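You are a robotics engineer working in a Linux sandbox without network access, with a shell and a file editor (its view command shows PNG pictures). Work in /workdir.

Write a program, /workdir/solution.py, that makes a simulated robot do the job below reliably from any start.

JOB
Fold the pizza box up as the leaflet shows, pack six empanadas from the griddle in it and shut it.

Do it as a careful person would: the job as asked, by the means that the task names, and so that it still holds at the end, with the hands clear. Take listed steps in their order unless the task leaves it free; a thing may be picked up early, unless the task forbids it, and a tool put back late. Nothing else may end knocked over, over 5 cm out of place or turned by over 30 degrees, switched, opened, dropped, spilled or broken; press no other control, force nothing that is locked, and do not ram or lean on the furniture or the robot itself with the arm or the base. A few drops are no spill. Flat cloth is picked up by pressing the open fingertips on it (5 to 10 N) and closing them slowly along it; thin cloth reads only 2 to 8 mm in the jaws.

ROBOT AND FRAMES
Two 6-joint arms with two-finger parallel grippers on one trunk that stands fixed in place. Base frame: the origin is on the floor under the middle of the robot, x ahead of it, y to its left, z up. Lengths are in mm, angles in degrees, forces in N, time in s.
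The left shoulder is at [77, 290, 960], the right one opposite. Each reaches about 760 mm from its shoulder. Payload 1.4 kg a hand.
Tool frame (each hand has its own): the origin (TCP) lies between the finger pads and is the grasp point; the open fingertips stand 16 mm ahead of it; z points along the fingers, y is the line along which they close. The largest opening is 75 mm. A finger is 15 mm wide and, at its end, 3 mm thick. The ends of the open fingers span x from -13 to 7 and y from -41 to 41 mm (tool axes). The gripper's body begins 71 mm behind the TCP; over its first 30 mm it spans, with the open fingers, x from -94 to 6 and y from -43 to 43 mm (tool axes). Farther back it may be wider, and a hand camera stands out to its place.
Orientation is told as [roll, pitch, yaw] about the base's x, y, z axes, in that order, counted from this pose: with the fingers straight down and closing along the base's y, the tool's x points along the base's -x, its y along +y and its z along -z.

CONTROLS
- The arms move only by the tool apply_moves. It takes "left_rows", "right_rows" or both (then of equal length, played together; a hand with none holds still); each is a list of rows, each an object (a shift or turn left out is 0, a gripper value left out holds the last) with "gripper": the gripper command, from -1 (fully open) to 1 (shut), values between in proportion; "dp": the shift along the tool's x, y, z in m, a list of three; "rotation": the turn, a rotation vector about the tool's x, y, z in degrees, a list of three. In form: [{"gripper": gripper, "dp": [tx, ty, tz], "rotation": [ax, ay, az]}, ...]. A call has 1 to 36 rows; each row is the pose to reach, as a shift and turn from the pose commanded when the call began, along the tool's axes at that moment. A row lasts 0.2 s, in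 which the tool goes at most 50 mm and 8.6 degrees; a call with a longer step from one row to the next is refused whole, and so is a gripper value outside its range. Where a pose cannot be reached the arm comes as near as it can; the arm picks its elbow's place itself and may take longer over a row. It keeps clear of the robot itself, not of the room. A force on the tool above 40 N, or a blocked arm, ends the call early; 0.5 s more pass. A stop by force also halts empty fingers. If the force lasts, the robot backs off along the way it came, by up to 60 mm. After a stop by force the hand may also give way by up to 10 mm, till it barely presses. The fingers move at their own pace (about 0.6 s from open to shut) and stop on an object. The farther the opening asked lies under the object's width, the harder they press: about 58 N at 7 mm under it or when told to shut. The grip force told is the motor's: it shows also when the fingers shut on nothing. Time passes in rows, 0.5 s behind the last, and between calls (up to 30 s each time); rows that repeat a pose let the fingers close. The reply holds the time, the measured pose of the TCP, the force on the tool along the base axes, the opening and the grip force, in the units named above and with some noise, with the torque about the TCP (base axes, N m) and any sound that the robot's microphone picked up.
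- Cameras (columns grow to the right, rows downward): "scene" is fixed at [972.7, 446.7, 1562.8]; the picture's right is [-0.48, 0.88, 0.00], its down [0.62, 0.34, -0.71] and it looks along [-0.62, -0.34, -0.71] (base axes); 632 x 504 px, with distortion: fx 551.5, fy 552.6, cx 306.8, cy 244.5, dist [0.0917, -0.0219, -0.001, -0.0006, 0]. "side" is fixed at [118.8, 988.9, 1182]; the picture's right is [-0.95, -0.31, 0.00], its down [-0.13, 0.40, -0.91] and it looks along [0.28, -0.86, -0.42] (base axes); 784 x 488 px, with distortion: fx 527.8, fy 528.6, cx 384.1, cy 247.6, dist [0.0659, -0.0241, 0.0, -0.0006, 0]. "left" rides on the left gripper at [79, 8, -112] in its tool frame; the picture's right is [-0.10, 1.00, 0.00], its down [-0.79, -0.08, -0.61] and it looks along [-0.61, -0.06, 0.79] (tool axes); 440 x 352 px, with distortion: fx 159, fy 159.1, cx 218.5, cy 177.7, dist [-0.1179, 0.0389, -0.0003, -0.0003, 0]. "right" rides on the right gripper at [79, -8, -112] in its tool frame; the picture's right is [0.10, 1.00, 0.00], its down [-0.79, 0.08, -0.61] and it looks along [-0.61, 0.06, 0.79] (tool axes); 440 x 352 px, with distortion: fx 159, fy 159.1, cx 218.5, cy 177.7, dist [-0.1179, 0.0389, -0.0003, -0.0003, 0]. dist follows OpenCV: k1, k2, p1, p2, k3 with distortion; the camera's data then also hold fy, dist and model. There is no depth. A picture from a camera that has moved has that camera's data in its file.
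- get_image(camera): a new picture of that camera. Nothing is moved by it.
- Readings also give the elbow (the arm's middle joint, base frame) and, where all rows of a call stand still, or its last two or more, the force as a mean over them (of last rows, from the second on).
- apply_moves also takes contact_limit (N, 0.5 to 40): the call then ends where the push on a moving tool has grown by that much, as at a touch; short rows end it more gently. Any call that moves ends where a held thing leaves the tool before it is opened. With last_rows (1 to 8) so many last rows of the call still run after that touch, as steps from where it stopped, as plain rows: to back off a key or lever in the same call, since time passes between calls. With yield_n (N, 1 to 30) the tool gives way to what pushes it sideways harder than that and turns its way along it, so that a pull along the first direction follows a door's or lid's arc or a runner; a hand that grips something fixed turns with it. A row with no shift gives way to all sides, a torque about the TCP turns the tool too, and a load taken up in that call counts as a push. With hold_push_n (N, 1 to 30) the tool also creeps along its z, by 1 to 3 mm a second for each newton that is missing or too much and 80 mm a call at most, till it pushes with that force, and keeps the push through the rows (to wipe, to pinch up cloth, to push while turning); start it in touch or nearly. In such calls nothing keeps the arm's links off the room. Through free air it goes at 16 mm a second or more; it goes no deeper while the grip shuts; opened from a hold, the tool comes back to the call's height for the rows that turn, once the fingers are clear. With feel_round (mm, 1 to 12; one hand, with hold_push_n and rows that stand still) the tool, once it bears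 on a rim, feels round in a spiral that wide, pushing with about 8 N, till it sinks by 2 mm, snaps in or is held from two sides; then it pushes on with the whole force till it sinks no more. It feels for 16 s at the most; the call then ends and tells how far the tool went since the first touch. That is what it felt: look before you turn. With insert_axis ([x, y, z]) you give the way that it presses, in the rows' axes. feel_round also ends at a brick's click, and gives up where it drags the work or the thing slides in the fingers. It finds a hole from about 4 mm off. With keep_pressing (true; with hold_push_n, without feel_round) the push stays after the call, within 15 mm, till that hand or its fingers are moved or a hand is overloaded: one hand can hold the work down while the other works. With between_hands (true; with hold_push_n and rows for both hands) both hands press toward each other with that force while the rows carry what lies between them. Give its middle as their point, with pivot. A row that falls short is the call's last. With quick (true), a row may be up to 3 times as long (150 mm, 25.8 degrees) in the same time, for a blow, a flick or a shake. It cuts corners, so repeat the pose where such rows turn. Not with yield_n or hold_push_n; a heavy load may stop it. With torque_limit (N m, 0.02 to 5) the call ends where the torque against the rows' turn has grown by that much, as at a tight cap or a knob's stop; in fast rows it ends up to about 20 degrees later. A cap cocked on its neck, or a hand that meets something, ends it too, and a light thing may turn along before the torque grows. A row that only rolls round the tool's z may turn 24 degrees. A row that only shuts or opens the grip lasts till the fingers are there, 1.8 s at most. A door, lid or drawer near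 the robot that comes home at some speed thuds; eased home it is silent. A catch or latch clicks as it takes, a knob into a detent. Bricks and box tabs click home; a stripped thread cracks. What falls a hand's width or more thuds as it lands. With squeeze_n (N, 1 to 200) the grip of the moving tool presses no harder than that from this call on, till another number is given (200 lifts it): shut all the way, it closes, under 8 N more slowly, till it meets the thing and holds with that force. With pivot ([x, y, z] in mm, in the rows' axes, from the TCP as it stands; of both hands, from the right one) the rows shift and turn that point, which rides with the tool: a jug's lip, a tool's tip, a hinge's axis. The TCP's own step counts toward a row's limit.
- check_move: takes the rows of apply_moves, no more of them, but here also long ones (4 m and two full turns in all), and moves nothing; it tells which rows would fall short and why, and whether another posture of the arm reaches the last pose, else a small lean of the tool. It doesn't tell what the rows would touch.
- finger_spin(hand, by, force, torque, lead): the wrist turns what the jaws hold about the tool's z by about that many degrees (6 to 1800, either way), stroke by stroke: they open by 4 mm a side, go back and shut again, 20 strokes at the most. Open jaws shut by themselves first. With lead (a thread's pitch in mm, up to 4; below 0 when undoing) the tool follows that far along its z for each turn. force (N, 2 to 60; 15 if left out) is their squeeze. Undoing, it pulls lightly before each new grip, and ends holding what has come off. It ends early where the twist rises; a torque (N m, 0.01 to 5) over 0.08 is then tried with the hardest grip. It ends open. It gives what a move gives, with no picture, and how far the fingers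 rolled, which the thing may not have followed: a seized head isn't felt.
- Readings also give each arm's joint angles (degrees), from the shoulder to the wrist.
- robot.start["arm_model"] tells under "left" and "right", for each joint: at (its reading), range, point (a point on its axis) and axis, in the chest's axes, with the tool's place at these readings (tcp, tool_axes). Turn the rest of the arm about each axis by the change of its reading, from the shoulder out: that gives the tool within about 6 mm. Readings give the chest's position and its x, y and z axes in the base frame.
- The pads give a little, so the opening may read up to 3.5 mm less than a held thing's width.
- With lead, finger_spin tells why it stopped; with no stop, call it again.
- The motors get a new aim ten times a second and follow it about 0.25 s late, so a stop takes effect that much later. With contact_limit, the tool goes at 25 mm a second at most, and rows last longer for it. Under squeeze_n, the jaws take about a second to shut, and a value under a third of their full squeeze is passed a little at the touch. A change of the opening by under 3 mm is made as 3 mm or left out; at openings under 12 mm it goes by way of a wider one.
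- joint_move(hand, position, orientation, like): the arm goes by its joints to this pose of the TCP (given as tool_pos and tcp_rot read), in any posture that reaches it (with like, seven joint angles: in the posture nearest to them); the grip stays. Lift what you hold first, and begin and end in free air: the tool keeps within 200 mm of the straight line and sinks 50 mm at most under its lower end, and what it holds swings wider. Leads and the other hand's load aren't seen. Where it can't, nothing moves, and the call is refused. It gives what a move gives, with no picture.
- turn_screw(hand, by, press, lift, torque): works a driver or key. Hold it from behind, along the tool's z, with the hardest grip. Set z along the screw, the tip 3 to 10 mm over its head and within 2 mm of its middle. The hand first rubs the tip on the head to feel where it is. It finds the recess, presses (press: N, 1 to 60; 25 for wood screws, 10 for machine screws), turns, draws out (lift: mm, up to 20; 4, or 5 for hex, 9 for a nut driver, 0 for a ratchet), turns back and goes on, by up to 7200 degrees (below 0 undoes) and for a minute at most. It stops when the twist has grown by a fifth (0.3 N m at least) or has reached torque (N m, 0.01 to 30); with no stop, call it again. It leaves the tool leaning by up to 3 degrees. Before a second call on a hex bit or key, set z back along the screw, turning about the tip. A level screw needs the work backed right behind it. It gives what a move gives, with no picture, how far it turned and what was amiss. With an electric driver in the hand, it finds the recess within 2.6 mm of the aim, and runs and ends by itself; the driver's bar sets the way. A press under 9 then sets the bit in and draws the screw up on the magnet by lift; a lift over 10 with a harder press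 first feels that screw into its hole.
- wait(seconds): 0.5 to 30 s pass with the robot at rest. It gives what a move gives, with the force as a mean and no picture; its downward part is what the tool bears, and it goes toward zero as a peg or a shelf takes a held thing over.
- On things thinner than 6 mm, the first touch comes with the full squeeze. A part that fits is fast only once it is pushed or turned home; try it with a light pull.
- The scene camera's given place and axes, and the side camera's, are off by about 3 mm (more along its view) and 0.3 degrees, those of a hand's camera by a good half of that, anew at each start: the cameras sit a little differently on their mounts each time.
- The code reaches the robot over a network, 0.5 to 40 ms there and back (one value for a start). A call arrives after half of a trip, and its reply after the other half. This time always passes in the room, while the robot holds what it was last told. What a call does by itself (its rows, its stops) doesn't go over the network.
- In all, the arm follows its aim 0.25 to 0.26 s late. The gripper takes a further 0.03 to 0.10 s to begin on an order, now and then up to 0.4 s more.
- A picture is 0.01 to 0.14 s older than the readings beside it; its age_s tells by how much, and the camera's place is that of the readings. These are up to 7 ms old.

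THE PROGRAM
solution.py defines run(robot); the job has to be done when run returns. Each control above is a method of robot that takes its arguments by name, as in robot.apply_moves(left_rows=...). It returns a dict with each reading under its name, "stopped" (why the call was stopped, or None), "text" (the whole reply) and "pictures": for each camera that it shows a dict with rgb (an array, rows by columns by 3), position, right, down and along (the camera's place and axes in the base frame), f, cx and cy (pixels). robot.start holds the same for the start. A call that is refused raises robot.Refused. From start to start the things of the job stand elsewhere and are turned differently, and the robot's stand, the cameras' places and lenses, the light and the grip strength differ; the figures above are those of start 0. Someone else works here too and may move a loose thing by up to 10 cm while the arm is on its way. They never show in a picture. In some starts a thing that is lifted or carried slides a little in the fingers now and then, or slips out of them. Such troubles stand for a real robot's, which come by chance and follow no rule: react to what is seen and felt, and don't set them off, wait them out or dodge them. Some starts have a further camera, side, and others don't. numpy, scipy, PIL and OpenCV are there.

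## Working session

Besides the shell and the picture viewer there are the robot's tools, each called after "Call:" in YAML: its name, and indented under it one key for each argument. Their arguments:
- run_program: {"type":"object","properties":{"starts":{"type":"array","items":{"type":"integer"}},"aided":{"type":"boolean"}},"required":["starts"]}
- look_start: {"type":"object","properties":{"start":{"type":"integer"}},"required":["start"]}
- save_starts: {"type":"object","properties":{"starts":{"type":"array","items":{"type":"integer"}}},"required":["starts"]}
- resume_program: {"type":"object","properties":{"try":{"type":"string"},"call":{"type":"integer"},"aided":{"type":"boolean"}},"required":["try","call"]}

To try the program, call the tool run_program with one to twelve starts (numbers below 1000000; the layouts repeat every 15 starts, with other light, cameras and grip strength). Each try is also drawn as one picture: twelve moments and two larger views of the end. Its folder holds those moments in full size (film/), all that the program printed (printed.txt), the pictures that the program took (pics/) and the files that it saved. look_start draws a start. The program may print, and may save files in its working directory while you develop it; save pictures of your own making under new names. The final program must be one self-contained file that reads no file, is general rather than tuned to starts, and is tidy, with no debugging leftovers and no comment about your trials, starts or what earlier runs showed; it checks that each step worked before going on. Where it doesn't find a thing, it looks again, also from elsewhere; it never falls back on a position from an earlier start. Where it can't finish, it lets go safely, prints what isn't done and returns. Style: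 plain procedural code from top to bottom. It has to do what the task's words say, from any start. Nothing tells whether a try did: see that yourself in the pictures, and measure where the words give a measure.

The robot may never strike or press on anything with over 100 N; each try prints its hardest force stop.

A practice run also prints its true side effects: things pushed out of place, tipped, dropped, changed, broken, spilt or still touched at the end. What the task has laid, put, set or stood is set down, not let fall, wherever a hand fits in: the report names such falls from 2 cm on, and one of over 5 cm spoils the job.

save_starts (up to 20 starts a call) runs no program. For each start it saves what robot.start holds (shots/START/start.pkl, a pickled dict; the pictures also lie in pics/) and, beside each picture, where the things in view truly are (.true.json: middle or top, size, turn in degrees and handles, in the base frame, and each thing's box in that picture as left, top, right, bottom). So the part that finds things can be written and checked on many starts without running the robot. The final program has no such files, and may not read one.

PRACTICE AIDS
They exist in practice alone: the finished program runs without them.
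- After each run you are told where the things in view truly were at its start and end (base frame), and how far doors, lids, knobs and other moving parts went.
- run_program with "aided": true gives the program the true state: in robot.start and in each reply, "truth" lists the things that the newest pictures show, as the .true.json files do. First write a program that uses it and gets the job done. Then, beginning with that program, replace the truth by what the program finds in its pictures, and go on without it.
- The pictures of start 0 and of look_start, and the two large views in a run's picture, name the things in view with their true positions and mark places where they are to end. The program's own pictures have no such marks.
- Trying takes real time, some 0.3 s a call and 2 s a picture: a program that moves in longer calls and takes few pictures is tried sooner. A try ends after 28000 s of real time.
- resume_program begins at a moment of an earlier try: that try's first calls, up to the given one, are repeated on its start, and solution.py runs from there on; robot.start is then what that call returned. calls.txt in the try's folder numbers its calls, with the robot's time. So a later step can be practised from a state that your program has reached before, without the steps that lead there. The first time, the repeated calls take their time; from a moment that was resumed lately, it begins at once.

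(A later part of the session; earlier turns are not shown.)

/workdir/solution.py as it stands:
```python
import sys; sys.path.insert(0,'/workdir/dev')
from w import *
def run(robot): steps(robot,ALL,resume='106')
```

```bash
cd /workdir; cat src/e_flaps.py src/g_wings.py
```

```text
# ---------------------------------------------------------------- sliding the box about

def back_off():
    """After a stop: let go with both hands and rise."""
    for hand in HANDS:
        for _ in range(3):
            take_aim(hand, *read_pose(hand))
            p, R = S['aim'][hand]
            ask = min(75, opening(hand) + 25) if opening(hand) > 1 else None
            rise = max(0, S['x'][2] + 110 - p[2]) * UP
            try:
                play({hand: [(p, R, ask)] * 3 + [(p + rise, R, ask)] * 2}, step=15)
                break
            except Trouble:
                continue


def best_place(ideal, spread, zone=()):
    """The pose nearest the ideal at which the box, and the hands' zone beside it, are clear of other things."""
    points = np.vstack([to_box(outline_on_table())[:, :2], np.reshape(zone, (-1, 2))])
    poses = ideal + np.stack(np.meshgrid(np.arange(-70, 41, 3), np.arange(-40, 41, 8), np.arange(-8, 9, 2)), -1).reshape(-1, 3)
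    c, s = cos(poses[:, 2:]), sin(poses[:, 2:])
    spots = np.stack([poses[:, :1] + c * points[:, 0] - s * points[:, 1],
                      poses[:, 1:2] + s * points[:, 0] + c * points[:, 1]], -1)
    crowded = np.maximum(0, 10 - on_map(S['space'], spots).min(1))
    return poses[((((poses - ideal) / spread) ** 2).sum(1) + (crowded / 2) ** 2).argmin()]


OVER_TRAY = [at((0, 60, 110), ori(-90), 40), at((0, 150, 115), ori(-90), 40)]


def shove(goal):
    """Take the box by the handier side wall and slide it to the goal."""
    shift, turn, R = to_box(vec(*goal[:2], S['x'][2])), rz(goal[2] - S['x'][3]), ori(-90)

    def awkward(P):
        ends = [at(tip + z * UP, axes) for tip, axes in ((P, R), (shift + turn @ P, turn @ R)) for z in (0, 75)]
        return abs(max(S['x'][0], goal[0]) + P[0] - 420) + 200 * (not reaches('left', *ends, spare=0))

    P = min((vec(side * HALF, 60, 28) for side in standing_sides()), key=awkward)
    Q, A = shift + turn @ P, turn @ R
    travel('left', at(P + 70 * UP, R, 56), squeeze_n=30)
    move('left', at(P, R, 56), *[at(P, R, 3, ask=0)] * 5, step=20)
    if not in_jaws('left'):
        raise Trouble('the side wall is not in the jaws')
    move('left', *[at(Q, A, 3, ask=0)] * 3, *[at(Q, A, 40)] * 3, at(Q + 75 * UP, A, 40), step=15, turn=3)
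    S['x'][[0, 1, 3]] = goal


def drag(goal):
    """Press the open fingers on the flat blank and draw it some way toward the goal. It does not turn."""
    shift = to_box(vec(*goal[:2], S['x'][2]))
    shift *= min(1, 90 / np.linalg.norm(shift))
    P = vec(0, 70, 3) + np.clip(to_box(vec(380, 250, S['x'][2])) - (0, 70, 0), (-60, -90, 0), (60, 90, 0))
    R, pull = ori(-S['x'][3]), 3.5 * unit(shift)
    travel('left', at(P + 70 * UP, R, 75))
    move('left', *landing(at(P, R, 75, push=5 * DOWN)), at(P, R, 75, push=9 * DOWN))
    move('left', at(P, R, 75, push=9 * DOWN + pull), at(P + shift, R, 75, push=9 * DOWN + pull), step=8)
    Q = vec(*tip_of('left')[:2], 3)
    move('left', at(Q, R, 75, push=9 * DOWN), at(Q, R, 75), at(Q + 90 * UP, R, 75), step=15)
    S['x'][:2] += (box_frame()[1] @ (Q - P))[:2]


def standing_sides():
    return [side for side in SIDES if angle(SIDES[side]['name']) > 55]


def bring_to(goal, slack=(10, 12, 3)):
    """Slide the box until it lies at the goal."""
    for attempt in range(8):
        if (abs(S['x'][[0, 1, 3]] - goal) <= (slack if standing_sides() else (20, 40, 180))).all():
            return
        try:
            if standing_sides():
                shove(goal)
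            else:
                drag(goal)
        except Trouble:
            back_off()
        look('left', OVER_TRAY, reach=45)
    raise Trouble('the box could not be slid to its place')


# ---------------------------------------------------------------- folding flaps up with the left hand

def flap(name, hinge, heading, length, view):
    """A flap, the spot of its crease where it is worked, and a place from which its corners show."""
    return dict(name=name, hinge=vec(*hinge, 0), out=rz(heading) @ vec(0, 1, 0), heading=heading,
                length=length, outer=-1 if heading > 0 else 1, view=vec(*view, 95))


SIDES = {1: flap('right side', (HALF, 40), -90, 51.8, (-10, 150)),
         -1: flap('left side', (-HALF, 60), 90, 51.8, (10, 150))}
WINGS = {1: flap('right lid wing', (97.1, 255), -90, 44, (-15, 185)),
         -1: flap('left lid wing', (-97.1, 255), 90, 44, (15, 185))}
LID_FLAP = flap('lid flap', (0, 346), 0, 44.3, (35, 230))


def spot(f, out, z):
    return f['hinge'] + out * f['out'] + z * UP


def on_flap(f, fold, r):
    """The point of the flap's outer face that is r from the crease, at this fold."""
    return spot(f, r * cos(fold) + 1.5 * sin(fold), 1.5 + r * sin(fold) - 1.5 * cos(fold))


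def rolled(f, roll):
    """Tool axes for the jaws across the crease, the hand leaning inward by roll."""
    return ori(f['heading'], roll) @ rz(90 - 90 * f['outer'])


def most_roll(f, wanted):
    for roll in range(int(wanted), 0, -2):
        if reaches('left', at(on_flap(f, 90 + roll, 20), rolled(f, roll), 3, f['outer']), spare=3):
            return roll
    return 0


def crack(f, effort):
    """Pinch the flat flap between its edge and the panel behind its crease, and lever it up a little.
    A stiff crease takes more effort: a harder pinch, and time to yield."""
    inner, out, length, fold = -f['outer'], f['out'], f['length'], angle(f['name'])
    down = (18 + 3 * effort) * DOWN
    edge = length * cos(fold)
    w = edge + 15
    level = -atan(3, w)
    P, R = spot(f, -8, 3), rolled(f, level)
    travel('left', at(P + 67 * UP, rolled(f, 0), w, inner), squeeze_n=14 + 2 * effort)
    move('left', *landing(at(P, R, w, inner, push=3 * DOWN, other=3 * DOWN)))
    P = tip_of('left', inner)
    move('left', at(P, R, w, inner, push=10 * DOWN, other=3 * DOWN - out),
         at(P, R, w, inner, push=down, other=3 * DOWN - 2 * out),
         *[at(P, R, w - 7, inner, ask=0, push=down, other=3 * DOWN - 3 * out)] * 3)
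    P, behind, ways = tip_of('left', inner), opening('left') - edge, []
    for t in np.linspace(0, 39, 8)[1:] if effort == 0 else np.r_[4, 8, np.linspace(12, 26, 24), 29, 32, 36]:
        x, z = behind + length * cos(max(t, fold)), length * sin(t)
        R = rolled(f, level + atan(z, x))
        ways.append(at(P, R, np.hypot(x, z), inner, ask=0, push=down, other=-3 * out))
    move('left', *ways, turn=8.5)
    P = tip_of('left', inner)
    move('left', at(P, R, 75, inner, push=5 * DOWN), at(P - 8 * out + 6 * UP, rolled(f, 15), 75, inner),
         at(P - 8 * out + 67 * UP, rolled(f, 0), 75, inner), turn=8)


def raise_flap(f, goal, roll, seconds):
    """Shut the jaws on the lifted flap, which stands it up, slide the box to the goal and roll the flap inward."""
    outer, length, fold = f['outer'], f['length'], angle(f['name'])
    depth = min(26, length * sin(fold) - 1)

    def gripping(t):
        w = (depth * cos(t) + 3) / sin(t)
        return on_flap(f, t, length) - depth * UP, rolled(f, 0), w, outer, w - 3 if t < 89 else 0

    P, R, w = gripping(fold)[:3]
    low, P, w = P[2] < 4, P + 8 * f['out'], min(75, w + 18)
    travel('left', at((*P[:2], 70), R, w, outer), squeeze_n=45)
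    R = rolled(f, -2.3 * low)
    move('left', *landing(at(P, R, w, outer, push=low * 3 * DOWN)))
    ways = [at(*gripping(t), push=(5 if low else 2) * DOWN)
            for t in atan(depth, np.linspace(depth * cos(fold) / sin(fold), 0, 13))]
    heights = [way['tip'][2] for way in ways[:1] * 2 * int(low) + ways + ways[-1:] * 2]
    move('left', *[dict(way, tip=vec(*way['tip'][:2], z)) for way, z in zip(ways + ways[-1:] * 2, heights)])
    r = length - depth
    if opening('left') > 1.2:
        S['x'][:2] += (box_frame()[1] @ f['out'])[:2] * ((tip_of('left') - f['hinge']) @ f['out'])
        shift = np.array(goal) - S['x'][[0, 1, 3]]
        S['x'][[0, 1, 3]] += np.clip(shift, (-20, -20, -2), (20, 20, 2)) if depth < 16 else shift
        move('left', at(on_flap(f, 90, r), rolled(f, 0), 3, outer, 0, 2 * DOWN), step=12, turn=3)
    ways = [at(on_flap(f, 90 + a, r), rolled(f, a), 3, outer, 0, 3 * DOWN) for a in np.linspace(0, most_roll(f, roll), 9)]
    if roll:
        move('left', *ways[1:], turn=8)
    if seconds:
        dwell(seconds)
    if roll:
        move('left', *ways[-2::-1], turn=8)
    move('left', *[at(spot(f, x, z), rolled(f, 0), 60) for x, z in ((10, r), (12, r), (20, 75))], step=20)


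def squeeze(f, top):
    """Stand the inner fingertip on the panel and let the outer finger fold the flap far over."""
    inner, length, fold = -f['outer'], f['length'], angle(f['name'])
    P, most = spot(f, -min(50, 69 - length * cos(fold)), 3), min(32, most_roll(f, 36) - 4)
    R, ways = rolled(f, 5), []
    travel('left', at(P + 67 * UP, R, 75, inner), squeeze_n=14)
    move('left', *landing(at(P, R, 75, inner, push=6 * DOWN)), at(P, R, 75, inner, push=14 * DOWN))
    for t in np.linspace(fold, top, 16):
        pad, edge = (on_flap(f, t, r) - P for r in (35, length))
        roll = min(atan(pad[2], pad @ f['out']), most, max(0, t - 45) * .7)
        across = f['out'] * cos(roll) + UP * sin(roll)
        force = (UP * cos(t) - f['out'] * sin(t)) * 5 * min(1, (t - fold) / 30)
        ways.append(at(P, rolled(f, roll), min(75, max(pad @ across, edge @ across)), inner,
                       push=14 * DOWN - force * [1, 1, 0], other=force))
    move('left', *ways, turn=8.5)
    dwell(6)
    R = rolled(f, 20)
    move('left', *[dict(way, push=10 * DOWN, other=0 * UP) for way in ways[-2:4:-2]],
         at(P, R, 75, inner, push=10 * DOWN), at(P, R, 75, inner), at(P + 75 * UP, rolled(f, 10), 75, inner), turn=8.5)


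def look_at_flap(f):
    aslant = [view for view in (at(f['view'], rolled(f, roll), 75) for roll in (20, 12, 4, -4)) if reaches('left', view)]
    look('left', aslant[:1] + [at(spot(f, 5, 75), rolled(f, 0), 75)], {f['name']: (0, 110)}, 45)
    return angle(f['name'])


def workable(f):
    """Whether the left hand reaches this flap where the box lies, with room beyond its edge."""
    edge = S['x'][:3] + box_frame()[1] @ spot(f, f['length'] + 10, 0)
    return (edge[0] > 215 and S['x'][0] > max(285, S['near edge'] + 80) and on_map(S['space'], edge) > 12
            and reaches('left', at(spot(f, f['length'] + 8, 0), rolled(f, 0), 75, f['outer']), spare=20)
            and reaches('left', at(spot(f, -8, 3), rolled(f, 31), 55, -f['outer']), spare=12))


def place_for_flap(f):
    """A pose of the box at which this flap is within easy reach, on the table and in the clear."""
    zone = [spot(f, f['length'] + 15, 0)[:2] + (0, v) for v in (-40, 0, 40)]
    y = 207 if f['hinge'][1] < HALF else 75
    if f['out'][0] > -.5:
        return best_place(vec(385, y, 4), vec(20, 20, 4), zone)
    return best_place(vec(max(415, S['near edge'] + 118), y, 0), vec(10, 25, 3), zone)


def fold_flap(f, enough, roll, top):
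    """Work a flap up till it stays at this angle at least."""
    squeezes = moves = cracks = 0
    for attempt in range(24):
        fold = look_at_flap(f)
        if fold >= enough - 1.5 * squeezes:
            return
        try:
            if not workable(f) and moves <= attempt / 3:
                moves += 1
                bring_to(place_for_flap(f))
            elif fold < max(9, 16 - cracks):
                cracks += 1
                crack(f, (cracks - 1) % 4 if fold < 4 else 0)
            elif fold < 28:
                raise_flap(f, place_for_flap(f), 0, 0)
            elif fold < 62:
                raise_flap(f, place_for_flap(f), roll, 7)
            else:
                squeeze(f, top)
                squeezes += 1
        except Trouble:
            back_off()
    raise Trouble('the %s does not stay up' % f['name'])


def fold_sides():
    first = 1 if workable(SIDES[1]) or not workable(SIDES[-1]) else -1
    for side in (first, -first):
        if side != first:
            bring_to(place_for_flap(SIDES[side]), (15, 40, 6))
        fold_flap(SIDES[side], 76 - 2 * side, 48, 160)


# ---------------------------------------------------------------- the lid's flaps

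def fold_lid_flaps():
    """Stand the wings upright. The front flap is left springy, so that it will clamp the shut lid."""
    look('left', OVER_TRAY)
    for f, enough in ((WINGS[1], 91.5), (WINGS[-1], 88.5)):
        bring_to(place_for_flap(f), (15, 25, 6))
        fold_flap(f, enough, 55, 165)
    fold_flap(LID_FLAP, 52, 13, 110)
```

```bash
cd /workdir; cat src/f_front.py src/h_pack.py
```

```text
# ---------------------------------------------------------------- the ears

FINGERS = np.array([[x, y * np.interp(s, [0, 16, 71], [3, 7, 22]) * (1 if x > 0 else .6), -s]
                    for s in np.linspace(0, 66, 23) for y in (-1, 1)
                    for x in (6, np.interp(s, [0, 16, 44, 66], [-6, -20, -50, -94]))])


def hold(hand, u, v, lean, heading, force, w=0):
    """Press the card onto the table at this spot. Returns the way that lets go again."""
    R = leaning(hand, (u, v, 3), lean, heading)
    P = vec(u, v, 3 + 6 * abs(R[2, 0]) + (w / 2 + 1) * abs(R[2, 1]))
    travel(hand, at((u, v, 95), R, w), squeeze_n=200)
    move(hand, *landing(at(P - 2 * UP, R, w)), *[at(P - 2 * UP, R, w, push=share * force * DOWN) for share in (.25, .6, 1)])
    return [at(P, R, w), at((u, v, 95), R, w)]


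def sweep_ear(hand, side, end, R, top):
    """Push an ear round with the shut fingers, from outside the box to far inside."""
    wall, fold = (angle(SIDE_NAME[side] + part) for part in (' side', EAR_NAME[end]))
    up, inward, along = vec(side * cos(wall), 0, sin(wall)), vec(-side * sin(wall), 0, cos(wall)), vec(0, end, 0)

    def behind(t, gap, force=0):
        ear, outer = cos(t) * along + sin(t) * inward, sin(t) * along - cos(t) * inward
        away, P = unit(outer * [1, 1, 0]), 22 * up + np.interp(t, [40, 110], [46, 38]) * ear
        for s in range(-25, 70):
            high, far, out = np.array([up, ear, outer]) @ (P + s * away + FINGERS @ R.T).T
            if not ((high > 0) & (high < 51) & (far > 0) & (far < 61) & (out < 1.5)).any():
                break
        return at(vec(side * HALF, end * 98.2, 1.5) + P + (s + gap) * away, R, 0, push=-force * outer)

    start, last = behind(fold, 12), behind(65, 8)
    travel(hand, at(start['tip'] + 70 * UP, R, 0), squeeze_n=200)
    move(hand, start)
    move(hand, *[behind(t, np.interp(t, [50, 100], [-7, 0]), 2) for t in np.linspace(fold, top, 18)])
    dwell(3)
    move(hand, *[behind(t, 2) for t in (120, 100, 80)], last, at(last['tip'] + 70 * UP, R, 0))


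def fold_ear(hand, side, end, R, top, enough, holding):
    """Fold one ear in while the other hand holds the box down."""
    name, holder, release = SIDE_NAME[side] + EAR_NAME[end], HANDS[hand == 'left'], None
    views = [view_of((side * 88, end * 112, 45), R, 0)]
    for attempt in range(8):
        look(hand, views, {name: (0, 120)}, 14)
        if angle(name) >= enough - 2 * attempt:
            if release:
                move(holder, *release, step=20)
            return
        try:
            release = release or hold(holder, *holding)
            sweep_ear(hand, side, end, R, min(175, top + 6 * attempt))
        except Trouble:
            back_off()
            release = None
    raise Trouble('the %s does not stay in' % name)


SIDE_NAME, EAR_NAME = {1: 'right', -1: 'left'}, {1: ' back ear', -1: ' front ear'}


def work_place():
    zone = [(135, v) for v in range(-160, 161, 40)] + [(u, -235) for u in (-30, 0, 30)]
    return best_place(vec(394, 207, 6), vec(10, 12, 3), zone)


def to_work_place():
    bring_to(work_place(), (7, 10, 2.5))
    travel('left', at((0, 260, 150), ori(), 0))
    calibrate('right', views_from_front())


def fold_ears():
    travel('right', at((-20, -220, 110), ori(30, 0, -10), 0))
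    fold_ear('left', 1, 1, leaning('left', (100, 135, 30), 14, 0), 168, 89, (0, -140, 28, 45, 20))
    fold_ear('left', -1, 1, ori(75), 158, 89, (0, -140, 28, 45, 20))
    travel('right', at((-60, -210, 100), leaning('right', (-60, -185, 3), 25, 90), 0))
    fold_ear('left', 1, -1, leaning('left', (100, -135, 30), 24, -70), 148, 84, (-66, -188, 25, 90, 14))
    travel('left', at((10, 80, 130), ori(), 75))
    fold_ear('right', -1, -1, leaning('right', (-100, -130, 30), 10, -30), 148, 84, (10, 55, 12, 0, 20, 75))


# ---------------------------------------------------------------- the front wall

FRONT = ['front wall', 'wall top', 'inner wall', 'left front ear', 'right front ear', 'left side', 'right side']
WORK_U = -30  # where along the front wall the right hand works


def front(inward, z, u=WORK_U):
    return vec(u, inward - HALF, z)


def facing(roll):
    return ori(0, roll, -33)


def toward(fold):
    """The direction in which a front panel at this fold is pushed on."""
    return vec(0, sin(fold), cos(fold))


def on_inner_wall(wall, over, r):
    """A point on the inner wall's outer face, with the front wall at wall and the rest bent by over."""
    top, inner = wall + min(over, 90), wall + over
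    return front(-51.2 * cos(wall) - 6.6 * cos(top) - r * cos(inner) - 3.5 * sin(inner),
                 1.5 + 51.2 * sin(wall) + 6.6 * sin(top) + r * sin(inner) - 3.5 * cos(inner))


def nudge_left_side():
    """Push the left side in, so that it stands as upright as its crease lets it."""
    f = SIDES[-1]
    R = rolled(f, 0)
    travel('left', at(spot(f, 30, 90), R, 0))
    move('left', at(spot(f, 30, 35), R, 0), at(on_flap(f, 102, 36) + 3 * f['out'], R, 0, push=-2 * f['out']),
         at(spot(f, 30, 35), R, 0), at(spot(f, 30, 100), R, 0), step=10)


SIDE_GRIP, ACROSS_SIDE = vec(HALF, 72, 20), ry(-1) @ ori(-90)


def grip_side():
    travel('left', at((0, 90, 125), ori(-30), 30))
    travel('left', at(SIDE_GRIP + 75 * UP, ACROSS_SIDE, 50), squeeze_n=25)
    move('left', at(SIDE_GRIP, ACROSS_SIDE, 50), *[at(SIDE_GRIP, ACROSS_SIDE, 3, ask=0)] * 5)
    if not in_jaws('left'):
        raise Trouble('the side wall is not in the jaws')


def crease_front():
    """The right hand holds the front wall down while the left tips the box up by its right side."""
    release = hold('right', -10, -127, 36, 50, 16)
    nudge_left_side()
    grip_side()
    hinge = vec(0, -HALF, 1.5)
    ways = [at(hinge + rx(t) @ (SIDE_GRIP - hinge), ry(-t / 6) @ rx(.8 * t) @ ACROSS_SIDE, 3, ask=0, push=min(3, t / 4) * UP)
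            for t in np.linspace(0, 30, 9)]
    move('left', *ways, carry_on=lambda: in_jaws('left'))
    dwell(4)
    ways = [dict(way, push=0 * UP) for way in ways]
    move('left', *ways[:2:-1], carry_on=lambda: in_jaws('left'))
    move('right', *release, step=20)
    move('left', *ways[2::-1], carry_on=lambda: in_jaws('left'))


def pin_box():
    """Press the gripped side down, so that the box stays put. Returns the way that lets go again."""
    P, R = SIDE_GRIP, ACROSS_SIDE
    move('left', at(P, R, 3, ask=0, push=10 * DOWN), at(P, ry(-3) @ R, 3, ask=0, push=20 * DOWN), squeeze_n=200)
    if not in_jaws('left'):
        raise Trouble('the side wall slipped from the jaws')
    return [at(P, R, 3, ask=0), *[at(P, R, 40)] * 3, at(P + 90 * UP, R, 40)]


def raise_front():
    """Get a finger under the front and stand it up."""
    fold, R, low = np.clip(angle('front wall'), 8, 20), facing(45), 6
    believe(CREASE['front wall'], 50, 10)

    def under(t):
        return front(-108 * cos(t) + 7.7, max(low, 108 * sin(t) - 12.7))

    travel('right', at(front(-128, 70), R, 0), squeeze_n=60)
    move('right', at(front(-128, low + 2), R, 0), at(under(fold), R, 0), step=12)
    move('right', *[at(under(t), R, 0, push=toward(t) * min(3, (t - fold) / 4)) for t in np.linspace(fold, 45, 6)], step=8)
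    S['lag'] = np.zeros(6)
    for wall, w in ((58, 0), (72, 0), (88, 15)):
        press_on('right', at(on_inner_wall(wall, 10, 35), R, w, 1, push=3 * toward(wall + 10)), step=8)


def astride(w, z, roll, down, inward=5):
    """The inner fingertip at height z, the other finger against the outside of the front wall."""
    return at(front(w * cos(roll) - 2.5, z), facing(roll), w, 1, push=down * DOWN, other=(0, inward, 0))


def pinch_front():
    """Take the level inner wall down and against the front wall. False if it catches on the way."""
    move('right', astride(50, 49, 15, 7, 2), astride(46, 43, 0, 8, 4), step=6, turn=4)
    if tip_of('right', 1)[2] > 48:
        return False
    for w, z, down in ((39, 36, 8), (33, 30, 9), (29, 24, 10)):
        move('right', astride(w, z, -3, down), step=6)
    for down in (13, 17, 21, 24):
        move('right', astride(29, 6, -3, down), step=6)
        if tip_of('right', 1)[2] < 10:
            break
    move('right', astride(29, 6, -3, 3), *[dict(astride(10, 6, 0, 0, 3), ask=0)] * 6, squeeze_n=200, step=8)
    return opening('right') < 12


def roll_front():
    """Bend the upper part of the front over the ears and down inside. The right hand keeps it pinched."""
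    for over, r, roll, w in ((20, 35, 45, 25), (32, 37, 45, 35), (42, 38, 44, 44), (52, 39, 42, 53), (70, 41, 36, 60), (90, 41, 30, 60)):
        way = at(on_inner_wall(90, over, r), facing(roll), w, 1, push=5 * toward(90 + over))
        if abs(press_on('right', way, .4, step=8)[2]) > 15:
            raise Trouble('the finger is not on the inner wall')
    if not pinch_front():
        raise Trouble('the inner wall did not go down')
    p, R = read_pose('right')
    take_aim('right', p + 3 * DOWN, R)
    believe([CREASE[name] for name in FRONT], (90, 65, 115, 90, 90, 89, 89), (1, 7, 7, 1, 1, 1, 1))


def bear_down(P, R, forces):
    """Press the left fingertips down ever harder, as far as the arm's own limit lets them."""
    grip = S['aim']['right']
    try:
        move('left', *[at(P, R, 0, push=force * DOWN) for force in forces], carry_on=lambda: False)
    except Trouble:
        take_aim('right', *grip)
        take_aim('left', *aim_at('left', at(tip_of('left'), R, 0, push=3 * DOWN), 0)[:2])


def seat_tabs():
    """The right hand's jaws guide the inner wall, by one gap after another, while the left presses on its top."""
    A = rx(-8) @ ry(5) @ ori(70)
    travel('left', at((70, 0, 130), A, 0), squeeze_n=200)
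    for inward in (7, 10, 4, 7):
        look('left', [at(front(inward, 100, 84), A, 0)], reach=14)
        move('left', *landing(at(front(inward, 57, 84), A, 0, push=3 * DOWN)))
        P = vec(*tip_of('left')[:2], 55)
        for gap in (10.3, 9.5, 11.1, 8.8, 12, 20):
            set_jaws('right', 20)
            set_jaws('right', gap)
            bear_down(P, A, (6, 10, 14, 18, 22, 24, 24, 24))
            sunk = vec(*P[:2], max(47, tip_of('left')[2]))
            move('left', at(P, A, 0, push=DOWN))
            if S['clicks'] >= 2:
                set_jaws('right', 26)
                bear_down(sunk, A, np.r_[6, 12, 18, np.linspace(24, 33, 10), [33] * 12])
                move('left', at(P, A, 0), at(P + 30 * UP, A, 0), at((70, 20, 130), A, 0), step=25)
                move('right', at(tip_of('right') + 90 * UP, facing(0), 30), step=15)
                return
        set_jaws('right', 0)
        move('left', at(P + 40 * UP, A, 0), step=15)
    raise Trouble('the tabs did not click home')


def fold_front():
    """Crease the front wall, stand it up, roll its upper part over the ears and press the tabs home."""
    bent = angle('front wall') > 30
    S['clicks'] *= bent
    S['unsure'] = carried_by('front wall') if bent else []
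    travel('right', at((-20, -200, 110 + 30 * bent), ori(30, 0, -20), 0))
    travel('left', at((0, 100, 120), ori(-45), 0))
    look('left', [at((0, 150, 115), ori(-90), 0)], reach=14)
    bring_to(work_place(), (20, 25, 7))
    if angle('front wall') < 6:
        crease_front()
    else:
        grip_side()
    release = pin_box()
    if not bent:
        look('right', [at(front(-70, 105), facing(20), 0)], {'front wall': (0, 25)}, 10)
        if angle('front wall') < 6:
            raise Trouble('the front wall lies flat')
    raise_front()
    roll_front()
    S['unsure'] = []
    move('left', *release)
    seat_tabs()
    S['locked'] = FRONT
    believe([CREASE[name] for name in FRONT], 90, 1)
    park('right')


# ---------------------------------------------------------------- finding the empanadas

EMPANADA = np.array(  # its hull: the crimped rim and the dome, the straight side toward -y
    [(39 * cos(t), -15 + 37 * sin(t), z) for t in range(-9, 190, 9) for z in (11, 16)] +
    [(a * cos(t), -4 + b * sin(t), z) for a, b, z in ((38.5, 17.5, 13), (35, 15, 22), (24.5, 9, 29)) for t in range(0, 360, 15)])


def slopes(layer, half):
    """At each cell the direction in which the layer rises, fading where it rises by less than half."""
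    gx, gy = (cv2.Sobel(layer, cv2.CV_32F, k, 1 - k) / 8 for k in (0, 1))
    return np.array([gx, gy]) / np.sqrt(gx * gx + gy * gy + half ** 2)


def spot_empanadas(shot, centre, reach, cell=2.5):
    """Match an empanada's golden outline all over this square. Returns score, x, y and heading of each match."""
    line, n = np.arange(-reach - 66, reach + 66.1, cell), int(60 / cell)
    grid = np.stack(np.meshgrid(line, line, indexing='ij'), -1) + centre[:2]
    rgb, shown = from_above(shot, 'rgb', 12, grid)
    shown = cv2.erode(shown.astype(np.float32), np.ones((5, 5)))
    gold = cv2.GaussianBlur(rgb[..., 0] - rgb[..., 2], None, 1.2 / cell)
    fields, gold = shown * slopes(gold, 4 * cell), shown * np.clip((gold - 40) / 45, 0, 1)
    eye = camera_of(shot, S['x'])[0]
    slant = (centre[:2] - eye[:2]) / (eye[2] - S['x'][2] - 20)
    headings, scores = np.arange(0, 360, 6), []
    for heading in headings:
        points = EMPANADA @ rz(heading).T
        hull = cv2.convexHull(np.rint(((points[:, :2] + slant * (points[:, 2:] - 12)) / cell + n) * 16).astype(np.int32))
        inside = cv2.fillConvexPoly(np.zeros((2 * n + 1,) * 2, np.uint8), hull[:, 0, ::-1].copy(), 255, cv2.LINE_AA, 4)
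        inside = cv2.GaussianBlur(inside.astype(np.float32), None, 1 / cell)
        kernels = slopes(inside, 90)
        match = sum(cv2.filter2D(field, -1, kernel) for field, kernel in zip(fields, kernels)) / np.hypot(*kernels).sum()
        gap = cell * cv2.distanceTransform((inside < 128).astype(np.uint8), cv2.DIST_L2, 5)
        ring = (abs(gap - 7) < 2.5).astype(np.float32)
        within, around = (cv2.filter2D(gold, -1, part / part.sum()) for part in (inside, ring))
        scores.append(match * np.maximum(0, within - 1.5 * around))
    scores, found = np.array(scores), []
    best = scores.max(0) * (abs(grid - centre[:2]).max(-1) <= reach)
    while best.max() > .2:
        i, j = np.unravel_index(best.argmax(), best.shape)
        near = scores[:, i - 1:i + 2, j - 1:j + 2]
        weight = np.maximum(0, near - .92 * near.max()) * (cos(headings - headings[near[:, 1, 1].argmax()]) > .8)[:, None, None]
        x, y = np.tensordot(weight.sum(0), grid[i - 1:i + 2, j - 1:j + 2], 2) / weight.sum()
        heading = atan(weight.sum((1, 2)) @ sin(headings), weight.sum((1, 2)) @ cos(headings))
        found.append(vec(best[i, j], x, y, heading))
        best[np.linalg.norm((grid - (x, y)) @ rz(heading)[:2, :2] / (62, 36), axis=-1) < 1] = 0
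    return found


def look_closely(e, view):
    """This empanada as seen from just above it, partly between the fingers. None if it is gone."""
    travel('right', view)
    shot = snap('right')
    shot['clear'][3:-3, 3:-3] = 1
    return next((other for other in spot_empanadas(shot, e[1:3], 40) if np.linalg.norm(other[1:3] - e[1:3]) < 15), None)


def empanadas_from(views, least=.3):
    """What the right hand sees from these places, each with the middle of the square to search."""
    found = []
    for view, centre, reach in views:
        travel('right', view)
        found += [e for e in spot_empanadas(snap('right'), centre, reach) if e[0] > least]
    found.sort(key=lambda e: -e[0])
    return [e for i, e in enumerate(found) if all(np.linalg.norm(e[1:3] - better[1:3]) > 30 for better in found[:i])]


def views_over_griddle(y):
    for x, z, pitch, middle in ((350, 200, -3, 270), (470, 200, -20, 470), (560, 170, -36, 620)):
        yield in_room((x, y, S['x'][2] + z), ori(0, 0, pitch), 75), vec(middle, y), 220


def place_in_box(e):
    return to_box(vec(*e[1:3], S['x'][2]))[:2]


# ---------------------------------------------------------------- packing

SLOTS = [vec(u, v) for u in (-45, 45) for v in (-48, 2, 52)]
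GRIP_HEIGHT, OVER_WALLS = 9, 66
OVER_BOX = at((-15, -10, 170), ori(5, 0, -17), 75)


def grip_for(e):
    """The fingertips' place in the box frame, the tool's heading and its pitch for taking this empanada."""
    P = vec(*place_in_box(e), GRIP_HEIGHT)

    def spare(heading, pitch):
        R = ori(heading, 0, pitch)
        camera = S['x'][:3] + box_frame()[1] @ (P + R @ vec(79, 0, -128))
        return min(camera[0] - 180, *(room(joints_for('right', at(P + z * UP, R))[0]) for z in (0, OVER_WALLS)))

    grips = [(heading, pitch) for pitch in (-30, -33, -22, -14, -6, 2, 9, 15) for heading in e[3] - S['x'][3] + vec(0, 180)]
    return (P, *max(grips, key=lambda grip: min(spare(*grip), 18)))


def gap_beside(e, others):
    """The room for a finger between this empanada and its nearest neighbour."""
    apart = [abs((other[1:3] - e[1:3]) @ rz(e[3])[:2, :2]) for other in others if other is not e]
    return min([40] + [across - 43 for along, across in apart if along < 55])


def holding():
    return S['reply']['right_grasp_force'] > 1.2


def close_gently():
    """Close to just under the empanada's width, short of a squeeze that would dent it. The jaws
    shut in 3 mm steps and end most gently after a run-up of 11 mm, begun from an opening move."""
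    for i, width in enumerate((41, 41, 41, 40.2, 39.4, 38.4, 37.2)):
        for ask in (47, width + 11, width)[i > 0:]:
            call('apply_moves', right_rows=[dict(gripper=1 - ask / 37.5)], squeeze_n=7.9)
        dwell(.5)
        if S['reply']['right_grasp_force'] > (2.8 if i < 2 else 2.2):
            return
    raise Trouble('the jaws found no empanada')


def carry_to(P, R):
    """Lift the empanada just over the walls, take it to this place and set it down."""
    here = at(tip_of('right'), box_frame()[1].T @ true_pose('right', *read_pose('right'))[1])
    rise = GRIP_HEIGHT + OVER_WALLS - here['tip'][2]
    move('right', *[dict(here, tip=here['tip'] + share * rise * UP) for share in (.05, .2, 1)], step=20, carry_on=holding)
    travel('right', at(P + OVER_WALLS * UP, R), carry_on=holding)
    move('right', at(P + 8 * UP, R), at(P + 3 * UP, R), at(P, R), step=12, carry_on=holding)
    move('right', *[at(P, R, 52)] * 3, at(P + 100 * UP, R, 52), step=15)


def pack_one(e, slot, w):
    """Go down to the empanada, looking again on the way, and put it in the slot. False if it is gone."""
    P, heading, pitch = grip_for(e)
    travel('right', at(P + 100 * UP, ori(heading, 0, pitch), w), squeeze_n=7.9)
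    trail = np.zeros(3)
    for height in (OVER_WALLS, 36):
        view = at(P + height * UP - trail, ori(heading, 0, pitch), w)
        e = look_closely(e, view)
        if e is None:
            return False
        trail = tip_of('right') - view['tip']
        P, heading = vec(*place_in_box(e), GRIP_HEIGHT), heading + (e[3] - S['x'][3] - heading + 90) % 180 - 90
    R = ori(heading, 0, pitch)
    move('right', *[at(P + height * UP - trail, R, w) for height in (30, 20, 10, 4, 0)])
    close_gently()
    while pitch > -30 and (pitch > -10 and slot[0] > 0 or not reaches('right', at((*slot, 75), ori(0, 0, pitch)), spare=15)):
        pitch -= 2
    try:
        carry_to(vec(slot[0] - pitch / 12, slot[1], GRIP_HEIGHT), ori(0, 0, pitch))
    except Trouble:
        if holding():
            take_aim('right', *read_pose('right'))
            carry_to(P, R)
        raise
    return True


def in_slot(e, slot):
    return (abs(place_in_box(e) - slot) < (17, 15)).all() and abs(sin(e[3] - S['x'][3])) < .45


def pack():
    """Fill the slots, the near column first. One that slipped inside the box is laid straight."""
    bring_to(best_place(vec(388, 58, 3), vec(10, 15, 4), [(u, -120) for u in (-90, 0, 90)]), (8, 10, 3))
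    park('left')
    lying, tried, tidied, y = [], [], 0, -200
    for attempt in range(20):
        look('right', [OVER_BOX], reach=14)
        packed = empanadas_from([(OVER_BOX, S['x'][:2], 75)])
        astray = [e for e in packed if not any(in_slot(e, slot) for slot in SLOTS)][:3 - tidied]
        if len(packed) >= 6 and not astray:
            return
        if not lying and not astray:
            lying = [e for e in empanadas_from(views_over_griddle(y), .37 - .008 * attempt) if abs(place_in_box(e)).max() > HALF]
            lying = sorted(lying[:6 - len(packed)], key=lambda e: e[1] + 400 * (gap_beside(e, lying) < 12) +
                           200 * sum(np.linalg.norm(e[1:3] - spot) < 20 for spot in tried))
            y = np.mean([e[2] for e in lying]) if lying else -200 + 90 * (-1) ** attempt
        if not lying and not astray:
            continue
        tidied += bool(astray)
        e, others = (astray[0], packed) if astray else (lying.pop(0), lying)
        tried.append(e[1:3])
        taken = [place_in_box(other) for other in packed if other is not e]
        slot = max(SLOTS, key=lambda slot: min([1] + [(abs(p - slot) / (78, 40)).max() for p in taken]))
        try:
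            if not pack_one(e, slot, np.clip(38 + gap_beside(e, others), 52, 62)):
                lying = []
        except Trouble:
            back_off()
            lying = []
    raise Trouble('not all six empanadas are in the box')
```

```bash
cd /workdir; cat dev/top.py | head -50; ls dev shots/4 shots/4/pics; cat dry; cat dev/w.py
```

```text
import sys,pickle; sys.path[:0]=['/workdir','/workdir/dev']
import main,cv2,numpy as np
from main import *
def top(s):
    st=pickle.load(open('/workdir/shots/%d/start.pkl'%s,'rb'))
    class R: start=st
    begin(R)
    xs,ys=np.arange(950,-100,-1.5),np.arange(800,-600,-1.5)
    grid=np.stack(np.meshgrid(xs,ys,indexing='ij'),-1); out=[]
    for name in('scene','side'):
        if name not in st['pictures']: continue
        sh=shot_of(name,st['pictures'][name]); rgb,shown=from_above(sh,'rgb',0,grid)
        im=np.ascontiguousarray((rgb*shown[...,None]).astype(np.uint8)[...,::-1])
        px=lambda x,y:(int((800-y)/1.5),int((950-x)/1.5))
        for x in range(0,901,100): cv2.line(im,px(x,800),px(x,-600),(255,255,0),1); cv2.putText(im,str(x),px(x,795),0,.45,(0,255,255),1)
        for y in range(-500,701,100): cv2.line(im,px(950,y),px(-100,y),(255,255,0),1); cv2.putText(im,str(y),px(-90,y),0,.45,(0,255,255),1)
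        for y in(300,-300): cv2.circle(im,px(60,y),int(528/1.5),(0,255,0),1)
        cv2.rectangle(im,px(155,440),px(-100,-440),(0,0,255),1); out.append(im)
    return out
if __name__=='__main__': cv2.imwrite('/workdir/dev/out/a.png',np.vstack(top(int(sys.argv[1]))))
dev:
__pycache__
base.py
cal6.py
calfit.py
clear.npy
clear.py
cr.py
crx.py
dry_more.py
empx.py
ex.py
f2.py
f3.py
f4.py
fold.py
fric.py
front.py
geo.py
good_117.py
gr.py
gs.py
gs2.py
gs3.py
gx.py
gy.py
k2.py
kfit.py
lag.py
ld.py
marks
model.py
mont.py
off.py
out
pnp.py
solution_dev.py
t.py
t1.py
t10.py
t11.py
t12.py
t2.py
t3.py
t4.py
t5.py
t6.py
t9.py
tipv.py
top.py
w.py
x6.pkl

shots/4:
pics
start.pkl

shots/4/pics:
000_left.json
000_left.png
000_left.true.json
000_right.json
000_right.png
000_right.true.json
000_scene.json
000_scene.png
000_scene.true.json
000_side.json
000_side.png
000_side.true.json
#!/usr/bin/env python3
"dry RUN MARK step... : run steps against a perfect mock; report reach, arm gap, shelf, and travel through card"
import sys,os,pickle,glob,traceback,collections; sys.path[:0]=['/workdir','/workdir/dev']; os.chdir('/workdir/dev/out')
import numpy as np, main, clear
from main import *
from builtins import print
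np.set_printoptions(precision=0,suppress=True,linewidth=200)
d=pickle.load(open(glob.glob('/workdir/runs/%s*/mark_%s.pkl'%(sys.argv[1],sys.argv[2]))[0],'rb')); S.update(d['S']); S.setdefault('unsure',[])
P=dict(S['aim']); Wd={'left':75.,'right':75.}; bad=collections.OrderedDict(); T=[0,0,0]
def where(): return '/'.join('%s:%d'%(f.name,f.lineno) for f in traceback.extract_stack() if f.filename.endswith('main.py') and f.name not in('play','move','call','press_on','aim_at'))[-70:]
def note(kind,v,extra=''):
    k=(where(),kind)
    if k not in bad or v<bad[k][0]: bad[k]=(v,extra)
def rep():
    r=dict(stopped=None,text='I heard: click, click' if 'seat_tabs' in where() else '',clock=0)
    for h,(p,R) in P.items(): r.update({h+'_tool_pos':p,h+'_tcp_rot':Rotation.from_matrix(R@FINGERS_DOWN).as_euler('xyz',degrees=True),h+'_gripper_width':Wd[h],h+'_grasp_force':3,h+'_joint angles':0})
    return r
def handpts(h):
    p,R=true_pose(h,*P[h]); w=Wd[h]/2
    F=np.vstack([main.FINGERS+[0,s*w,16] for s in(-1,1)]+[[[x,y,z] for x in(-94,-45,6) for y in(-43,0,43) for z in(-71,-101)],[[95,y,-112] for y in(-20,20)]])
    return p+F@R.T
class Mock:
    def apply_moves(s,**k):
        P0=dict(P); n=max(len(k.get(h+'_rows',[])) for h in P0); T[0]+=1; T[1]+=n*.2+.5
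        for i in range(n):
            for h in P0:
                if h+'_rows' in k:
                    r=k[h+'_rows'][i]; p,R=P0[h]; old=P[h]; P[h]=(p+R@r['dp']*1000,R@turned(r['rotation']))
                    assert np.linalg.norm(old[0]-P[h][0])<50 and np.linalg.norm(turn_of(old[1].T@P[h][1]))<8.6,where()
                    if 'gripper' in r: Wd[h]=(Wd[h] if 'crack' in where() else 8 if 'pinch' in where() or 'seat' in where() else 2.5 if Wd[h]>1 and 'travel' not in where() else 0) if r['gripper']==1 else 37.5*(1-r['gripper'])
                    q=inverse(h,*P[h])
                    if room(q)<1: note('room '+h,room(q),q)
                    if 'travel' in where():
                        X=handpts(h)
                        if X[:,2].min()<S['x'][2]+35: note('low '+h,X[:,2].min()-S['x'][2])
                        for name,(A,t) in panel_frames(S['x']).items():
                            pl=SLABS[name][0]; dd=(((X-t)@A)@pl[:,:3].T-pl[:,3]).max(1).min()
                            if dd<10: note('card %s %s'%(h,name),dd)
            b=[clear.balls(h,*P[h]) for h in P0]; g=clear.gap(*b); sh=min(map(clear.shelf,b))
            if g<28: note('gap',g,[to_box(P[h][0]) for h in P0])
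            if sh<15: note('shelf',sh,[P[h][0] for h in P0])
        return rep()
    Refused=KeyError
    def joint_move(s,**k): return rep()
    def wait(s,seconds): T[1]+=seconds; return rep()
S['robot']=Mock(); S['reply']=rep()
_lag=main.lag_for
def lag_for(hand,q,F,M):
    l=_lag(hand,q,F,M)
    if room(q+l)<0 and abs(l).max()>0: note('loaded room '+hand,room(q+l),q+l)
    return 0*l
main.lag_for=lag_for
def look(hand,views,loose={},reach=0):
    for v in views:
        if reaches(hand,v): travel(hand,v); T[2]+=1
        else: note('view unreachable',0,joints_for(hand,v)[0])
main.look=look; main.calibrate=lambda h,v: look(h,list(v))
def seta(n,a): S['x'][CREASE[n]]=a
def after(name,g):
    if not hasattr(main,name): return
    f=getattr(main,name)
    def w(*a,**k): r=f(*a,**k); g(*a,**k); return r
    setattr(main,name,w)
after('crack',lambda f,e: seta(f['name'],17)); after('squeeze',lambda f,top: seta(f['name'],92 if 'wing' in f['name'] else 82))
after('raise_flap',lambda f,goal,roll,s: seta(f['name'],(56 if 'flap' in f['name'] else 72) if s else 35))
after('sweep_ear',lambda h,s,e,*a: seta(SIDE_NAME[s]+EAR_NAME[e],93)); after('crease_front',lambda: seta('front wall',8))
after('raise_front',lambda: seta('front wall',90))
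exec(open('/workdir/dev/dry_more.py').read())
for a in sys.argv[3:]:
    try: exec(a,vars(main)) if not a.isidentifier() else getattr(main,a)()
    except Trouble as e: print('TROUBLE',e,traceback.format_exc()[-500:]); break
    print(a,'calls %d, %.0f s, pictures %d'%tuple(T),'box',S['x'][[0,1,3]])
for (w,k),(v,e) in bad.items(): print(w,k,'%.0f'%v,e)
"dev wrapper: logging against the truth, saved shots, checkpoints"
import sys,os,time,pickle,copy,traceback; sys.path[:0]=['/workdir']
import numpy as np, main
from main import *
np.set_printoptions(precision=1,suppress=True,linewidth=220)
LOG=open('log.txt','w',buffering=1); T0=time.time(); D=dict(n=0,truth={},prev={},shots=[],emp=[],grid=None)
def plog(*a): print(*a,file=LOG)
SHORT={'left side':'LS','right side':'RS','left front ear':'LFE','right front ear':'RFE','left back ear':'LBE','right back ear':'RBE','front wall':'FW','wall top':'WT','inner wall':'IW','back wall':'BW','lid':'LID','left lid wing':'LW','right lid wing':'RW','lid flap':'LF'}
def absorb(r):
    T=r.get('truth')
    if not T: return
    D['T']=T
    for t in T:
        if t['name']=='pizza box': D['truth']['box']=(*[round(a) for a in t['centre']],round(t['yaw']),round(t['tilt']))
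        elif 'now' in t and t['name'][10:] in SHORT: D['truth'][SHORT[t['name'][10:]]]=int(round(t['now']))
def changes():
    s=' '.join('%s=%s'%(k,str(v).replace(' ','')) for k,v in D['truth'].items() if D['prev'].get(k,0)!=v); D['prev'].update(D['truth']); return s
class Spy:
    def __init__(s,r): s.r=r; s.start=r.start; s.Refused=r.Refused
    def __getattr__(s,k):
        def f(**a):
            D['n']+=1; r=getattr(s.r,k)(**a); absorb(r)
            if k=='get_image': D['last']=D['n']; return r
            who=[fr.name for fr in traceback.extract_stack() if fr.filename.endswith(('main.py','solution.py','crx.py')) and fr.name not in('play','move','call','press_on','dwell','run')]
            line=[fr.lineno for fr in traceback.extract_stack() if fr.filename.endswith(('main.py','solution.py','crx.py')) and fr.name not in('play','move','call','press_on','dwell','travel')]
            old=S['reply']; S['reply']=r; t='%d %s:%s '%(D['n'],'/'.join(who[-2:]),line[-1] if line else '')
            for h in HANDS:
                if h+'_rows' in a:
                    q=inverse(h,*read_pose(h)); p,R,P,A=links(h,q); J=np.c_[np.cross(A,(p-P)/1000),A]
                    rw=a[h+'_rows'][-1]; p0,R0=S['aim'][h]; aim=(p0+R0@np.array(rw.get('dp',[0,0,0]))*1000,R0@turned(rw.get('rotation',[0,0,0])))
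                    F=np.linalg.solve(J,SPRING*(inverse(h,*aim)-q))[:3]@box_frame()[1]; I=lambda x:str(np.round(x).astype(int).tolist()).replace(' ','')
                    t+='%s%s%s F%s w%.0f/%.0f '%(h[0],I(tip_of(h,-1)),I(tip_of(h,1)) if opening(h)>4 else '',I(F),opening(h),r[h+'_grasp_force'])
            S['reply']=old
            extra=[l.replace('approached as far as the arm can','')[:150] for l in r['text'].split('\n') if l and not l.startswith(('stops so far','clock','left_','right_','chest','left joints','right joints'))]
            plog(('.' if 'travel' in who and not extra else '')+t+changes(),*extra); return r
        return f
def keep(): return {k:copy.deepcopy(v) for k,v in S.items() if k not in('robot','reply')}
def lean(r): return {k:v for k,v in r.items() if k not in('pictures','arm_model')}
_snap=main.snap
def snap(name):
    s=_snap(name); s['n']=D['last']
    D['shots'].append(dict(n=D['last'],name=name,pic={k:v for k,v in s['picture'].items() if k!='rgb'},reply=lean(S['reply']),x=S['x'].copy(),cov=S['cov'].astype(np.float64),truth=dict(D['truth']),T=D.get('T')))
    return s
main.snap=snap
_fit=main.fit
def fit(shot,*a,**k):
    r=_fit(shot,*a,**k); plog('.  fit',shot['name'],shot.get('n'),'%d/%d'%tuple(r),S['x'][:4]); return r
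main.fit=fit
def report(tag=''):
    b=D['truth'].get('box'); x=S['x']
    plog('>> %s t%.0f/%.0f'%(tag,S['reply']['clock'],time.time()-T0),'box %.0f,%.0f,%.0f'%tuple(x[[0,1,3]]),'err',np.round(x[[0,1,3]]-np.array(b)[[0,1,3]]) if b else None,
         ' '.join('%s %.0f(%s)'%(SHORT[n],angle(n),D['truth'].get(SHORT[n])) for n in CREASES if abs(angle(n)-D['truth'].get(SHORT[n],0))>3),changes())
def wrap(name,after=None):
    f=getattr(main,name)
    def g(*a,**k):
        if after is None: plog('==',name,*[x for x in a if isinstance(x,(str,int,float)) or (isinstance(x,np.ndarray) and x.size<4)],*[x['name'] for x in a if isinstance(x,dict) and 'name' in x],k or '')
        try: r=f(*a,**k)
        except Trouble as e: plog('!!',name,str(e)[:100]); raise
        if after: report('%s%s'%(name,'' if r is None or isinstance(r,(list,dict)) else ' -> %s'%(r,)))
        return r
    setattr(main,name,g)
for n in('look','calibrate','find_blank'):
    if hasattr(main,n): wrap(n,True)
for n in getattr(main,'__dict__').copy():
    if n in 'fold_front shut_lid grip_side drag bring_to crack raise_flap squeeze shove fold_ear sweep_ear hold nudge_left_side crease_front raise_front roll_front pinch_front seat_tabs pack_one lift_lid swing_lid tuck back_off'.split(): wrap(n)
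def mark(name):
    plog('MARK',name,D['n']); pickle.dump(dict(S=keep(),D={k:D[k] for k in('n','truth','prev')}),open('mark_%s.pkl'%name,'wb'))
def start(robot,resume=None):
    main.begin(Spy(robot)); absorb(robot.start)
    if resume and robot.start['clock']>1:
        import glob,re
        best=(1e9,)
        for f in glob.glob('/workdir/runs/%s*/log.txt'%resume):
            d=os.path.dirname(f); T={int(l.split()[0]):float(l.split()[1]) for l in open(d+'/calls.txt') if l[0].isdigit()}
            for name,n in re.findall(r'^MARK (\S+) (\d+)',open(f).read(),re.M):
                if int(n) in T:
                    m=pickle.load(open(d+'/mark_%s.pkl'%name,'rb'))
                    best=min(best,(abs(T[int(n)]-robot.start['clock'])+sum(np.linalg.norm(m['S']['aim'][h][0]-read_pose(h)[0]) for h in HANDS)/20,d,name,n))
        plog('RESUME',best); d=pickle.load(open(best[1]+'/mark_%s.pkl'%best[2],'rb')); S.update(d['S']); S.setdefault('unsure',[]); D.update(d['D']); return best[2]
def finish():
    pickle.dump(D['shots'],open('shots.pkl','wb')); pickle.dump(keep(),open('state.pkl','wb')); report('END')
ALL='find_blank survey fold_sides to_work_place fold_ears fold_front fold_lid_flaps pack shut_lid'.split()
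def steps(robot,names,resume=None):
    at_=start(robot,resume)
    if at_ in names: names=names[names.index(at_)+1:]
    try:
        for n in names:
            main.persist(getattr(main,n)) if isinstance(n,str) else n()
            if isinstance(n,str): mark(n)
    except Exception as e:
        plog('!!!!',traceback.format_exc()[-600:] if not isinstance(e,Trouble) else e); print('FAILED',str(e)[:100])
    finish()
```

Call:
look_start:
  start: 4

```text
clock: 0.0
left_tool_pos: [306.7, 131.8, 952.7]
left_tcp_rot: [-0.4, -0.1, -0.1]
left_wrist_force: [0.3, -0.4, -0.5]
left_torque: [-0.01, 0.02, -0.06]
left_gripper_width: 74.9
left_grasp_force: 0.0
left_joint angles: [29.9, 14.0, 0.0, 95.0, 70.8, 89.7, 29.8]
left_elbow: [132.9, 257.9, 1216.1]
right_tool_pos: [271.2, -449.1, 1008.7]
right_tcp_rot: [-0.8, -0.1, -0.2]
right_wrist_force: [-0.1, -0.2, -0.3]
right_torque: [-0.03, -0.01, -0.01]
right_gripper_width: 74.9
right_grasp_force: 0.0
right_joint angles: [-30.0, 4.9, 0.0, 92.9, 81.7, 90.6, -29.8]
right_elbow: [96.8, -320.9, 1223.1]
chest position: [0.1, -0.1, 959.8]
chest axes: [[1.0, -0.0002, 0.0], [0.0002, 1.0, 0.0], [0.0, 0.0, 1.0]]
pictures: runs/120_start4/pics/000_scene.png, runs/120_start4/pics/000_right.png, runs/120_start4/pics/000_left.png, runs/120_start4/pics/000_side.png
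```

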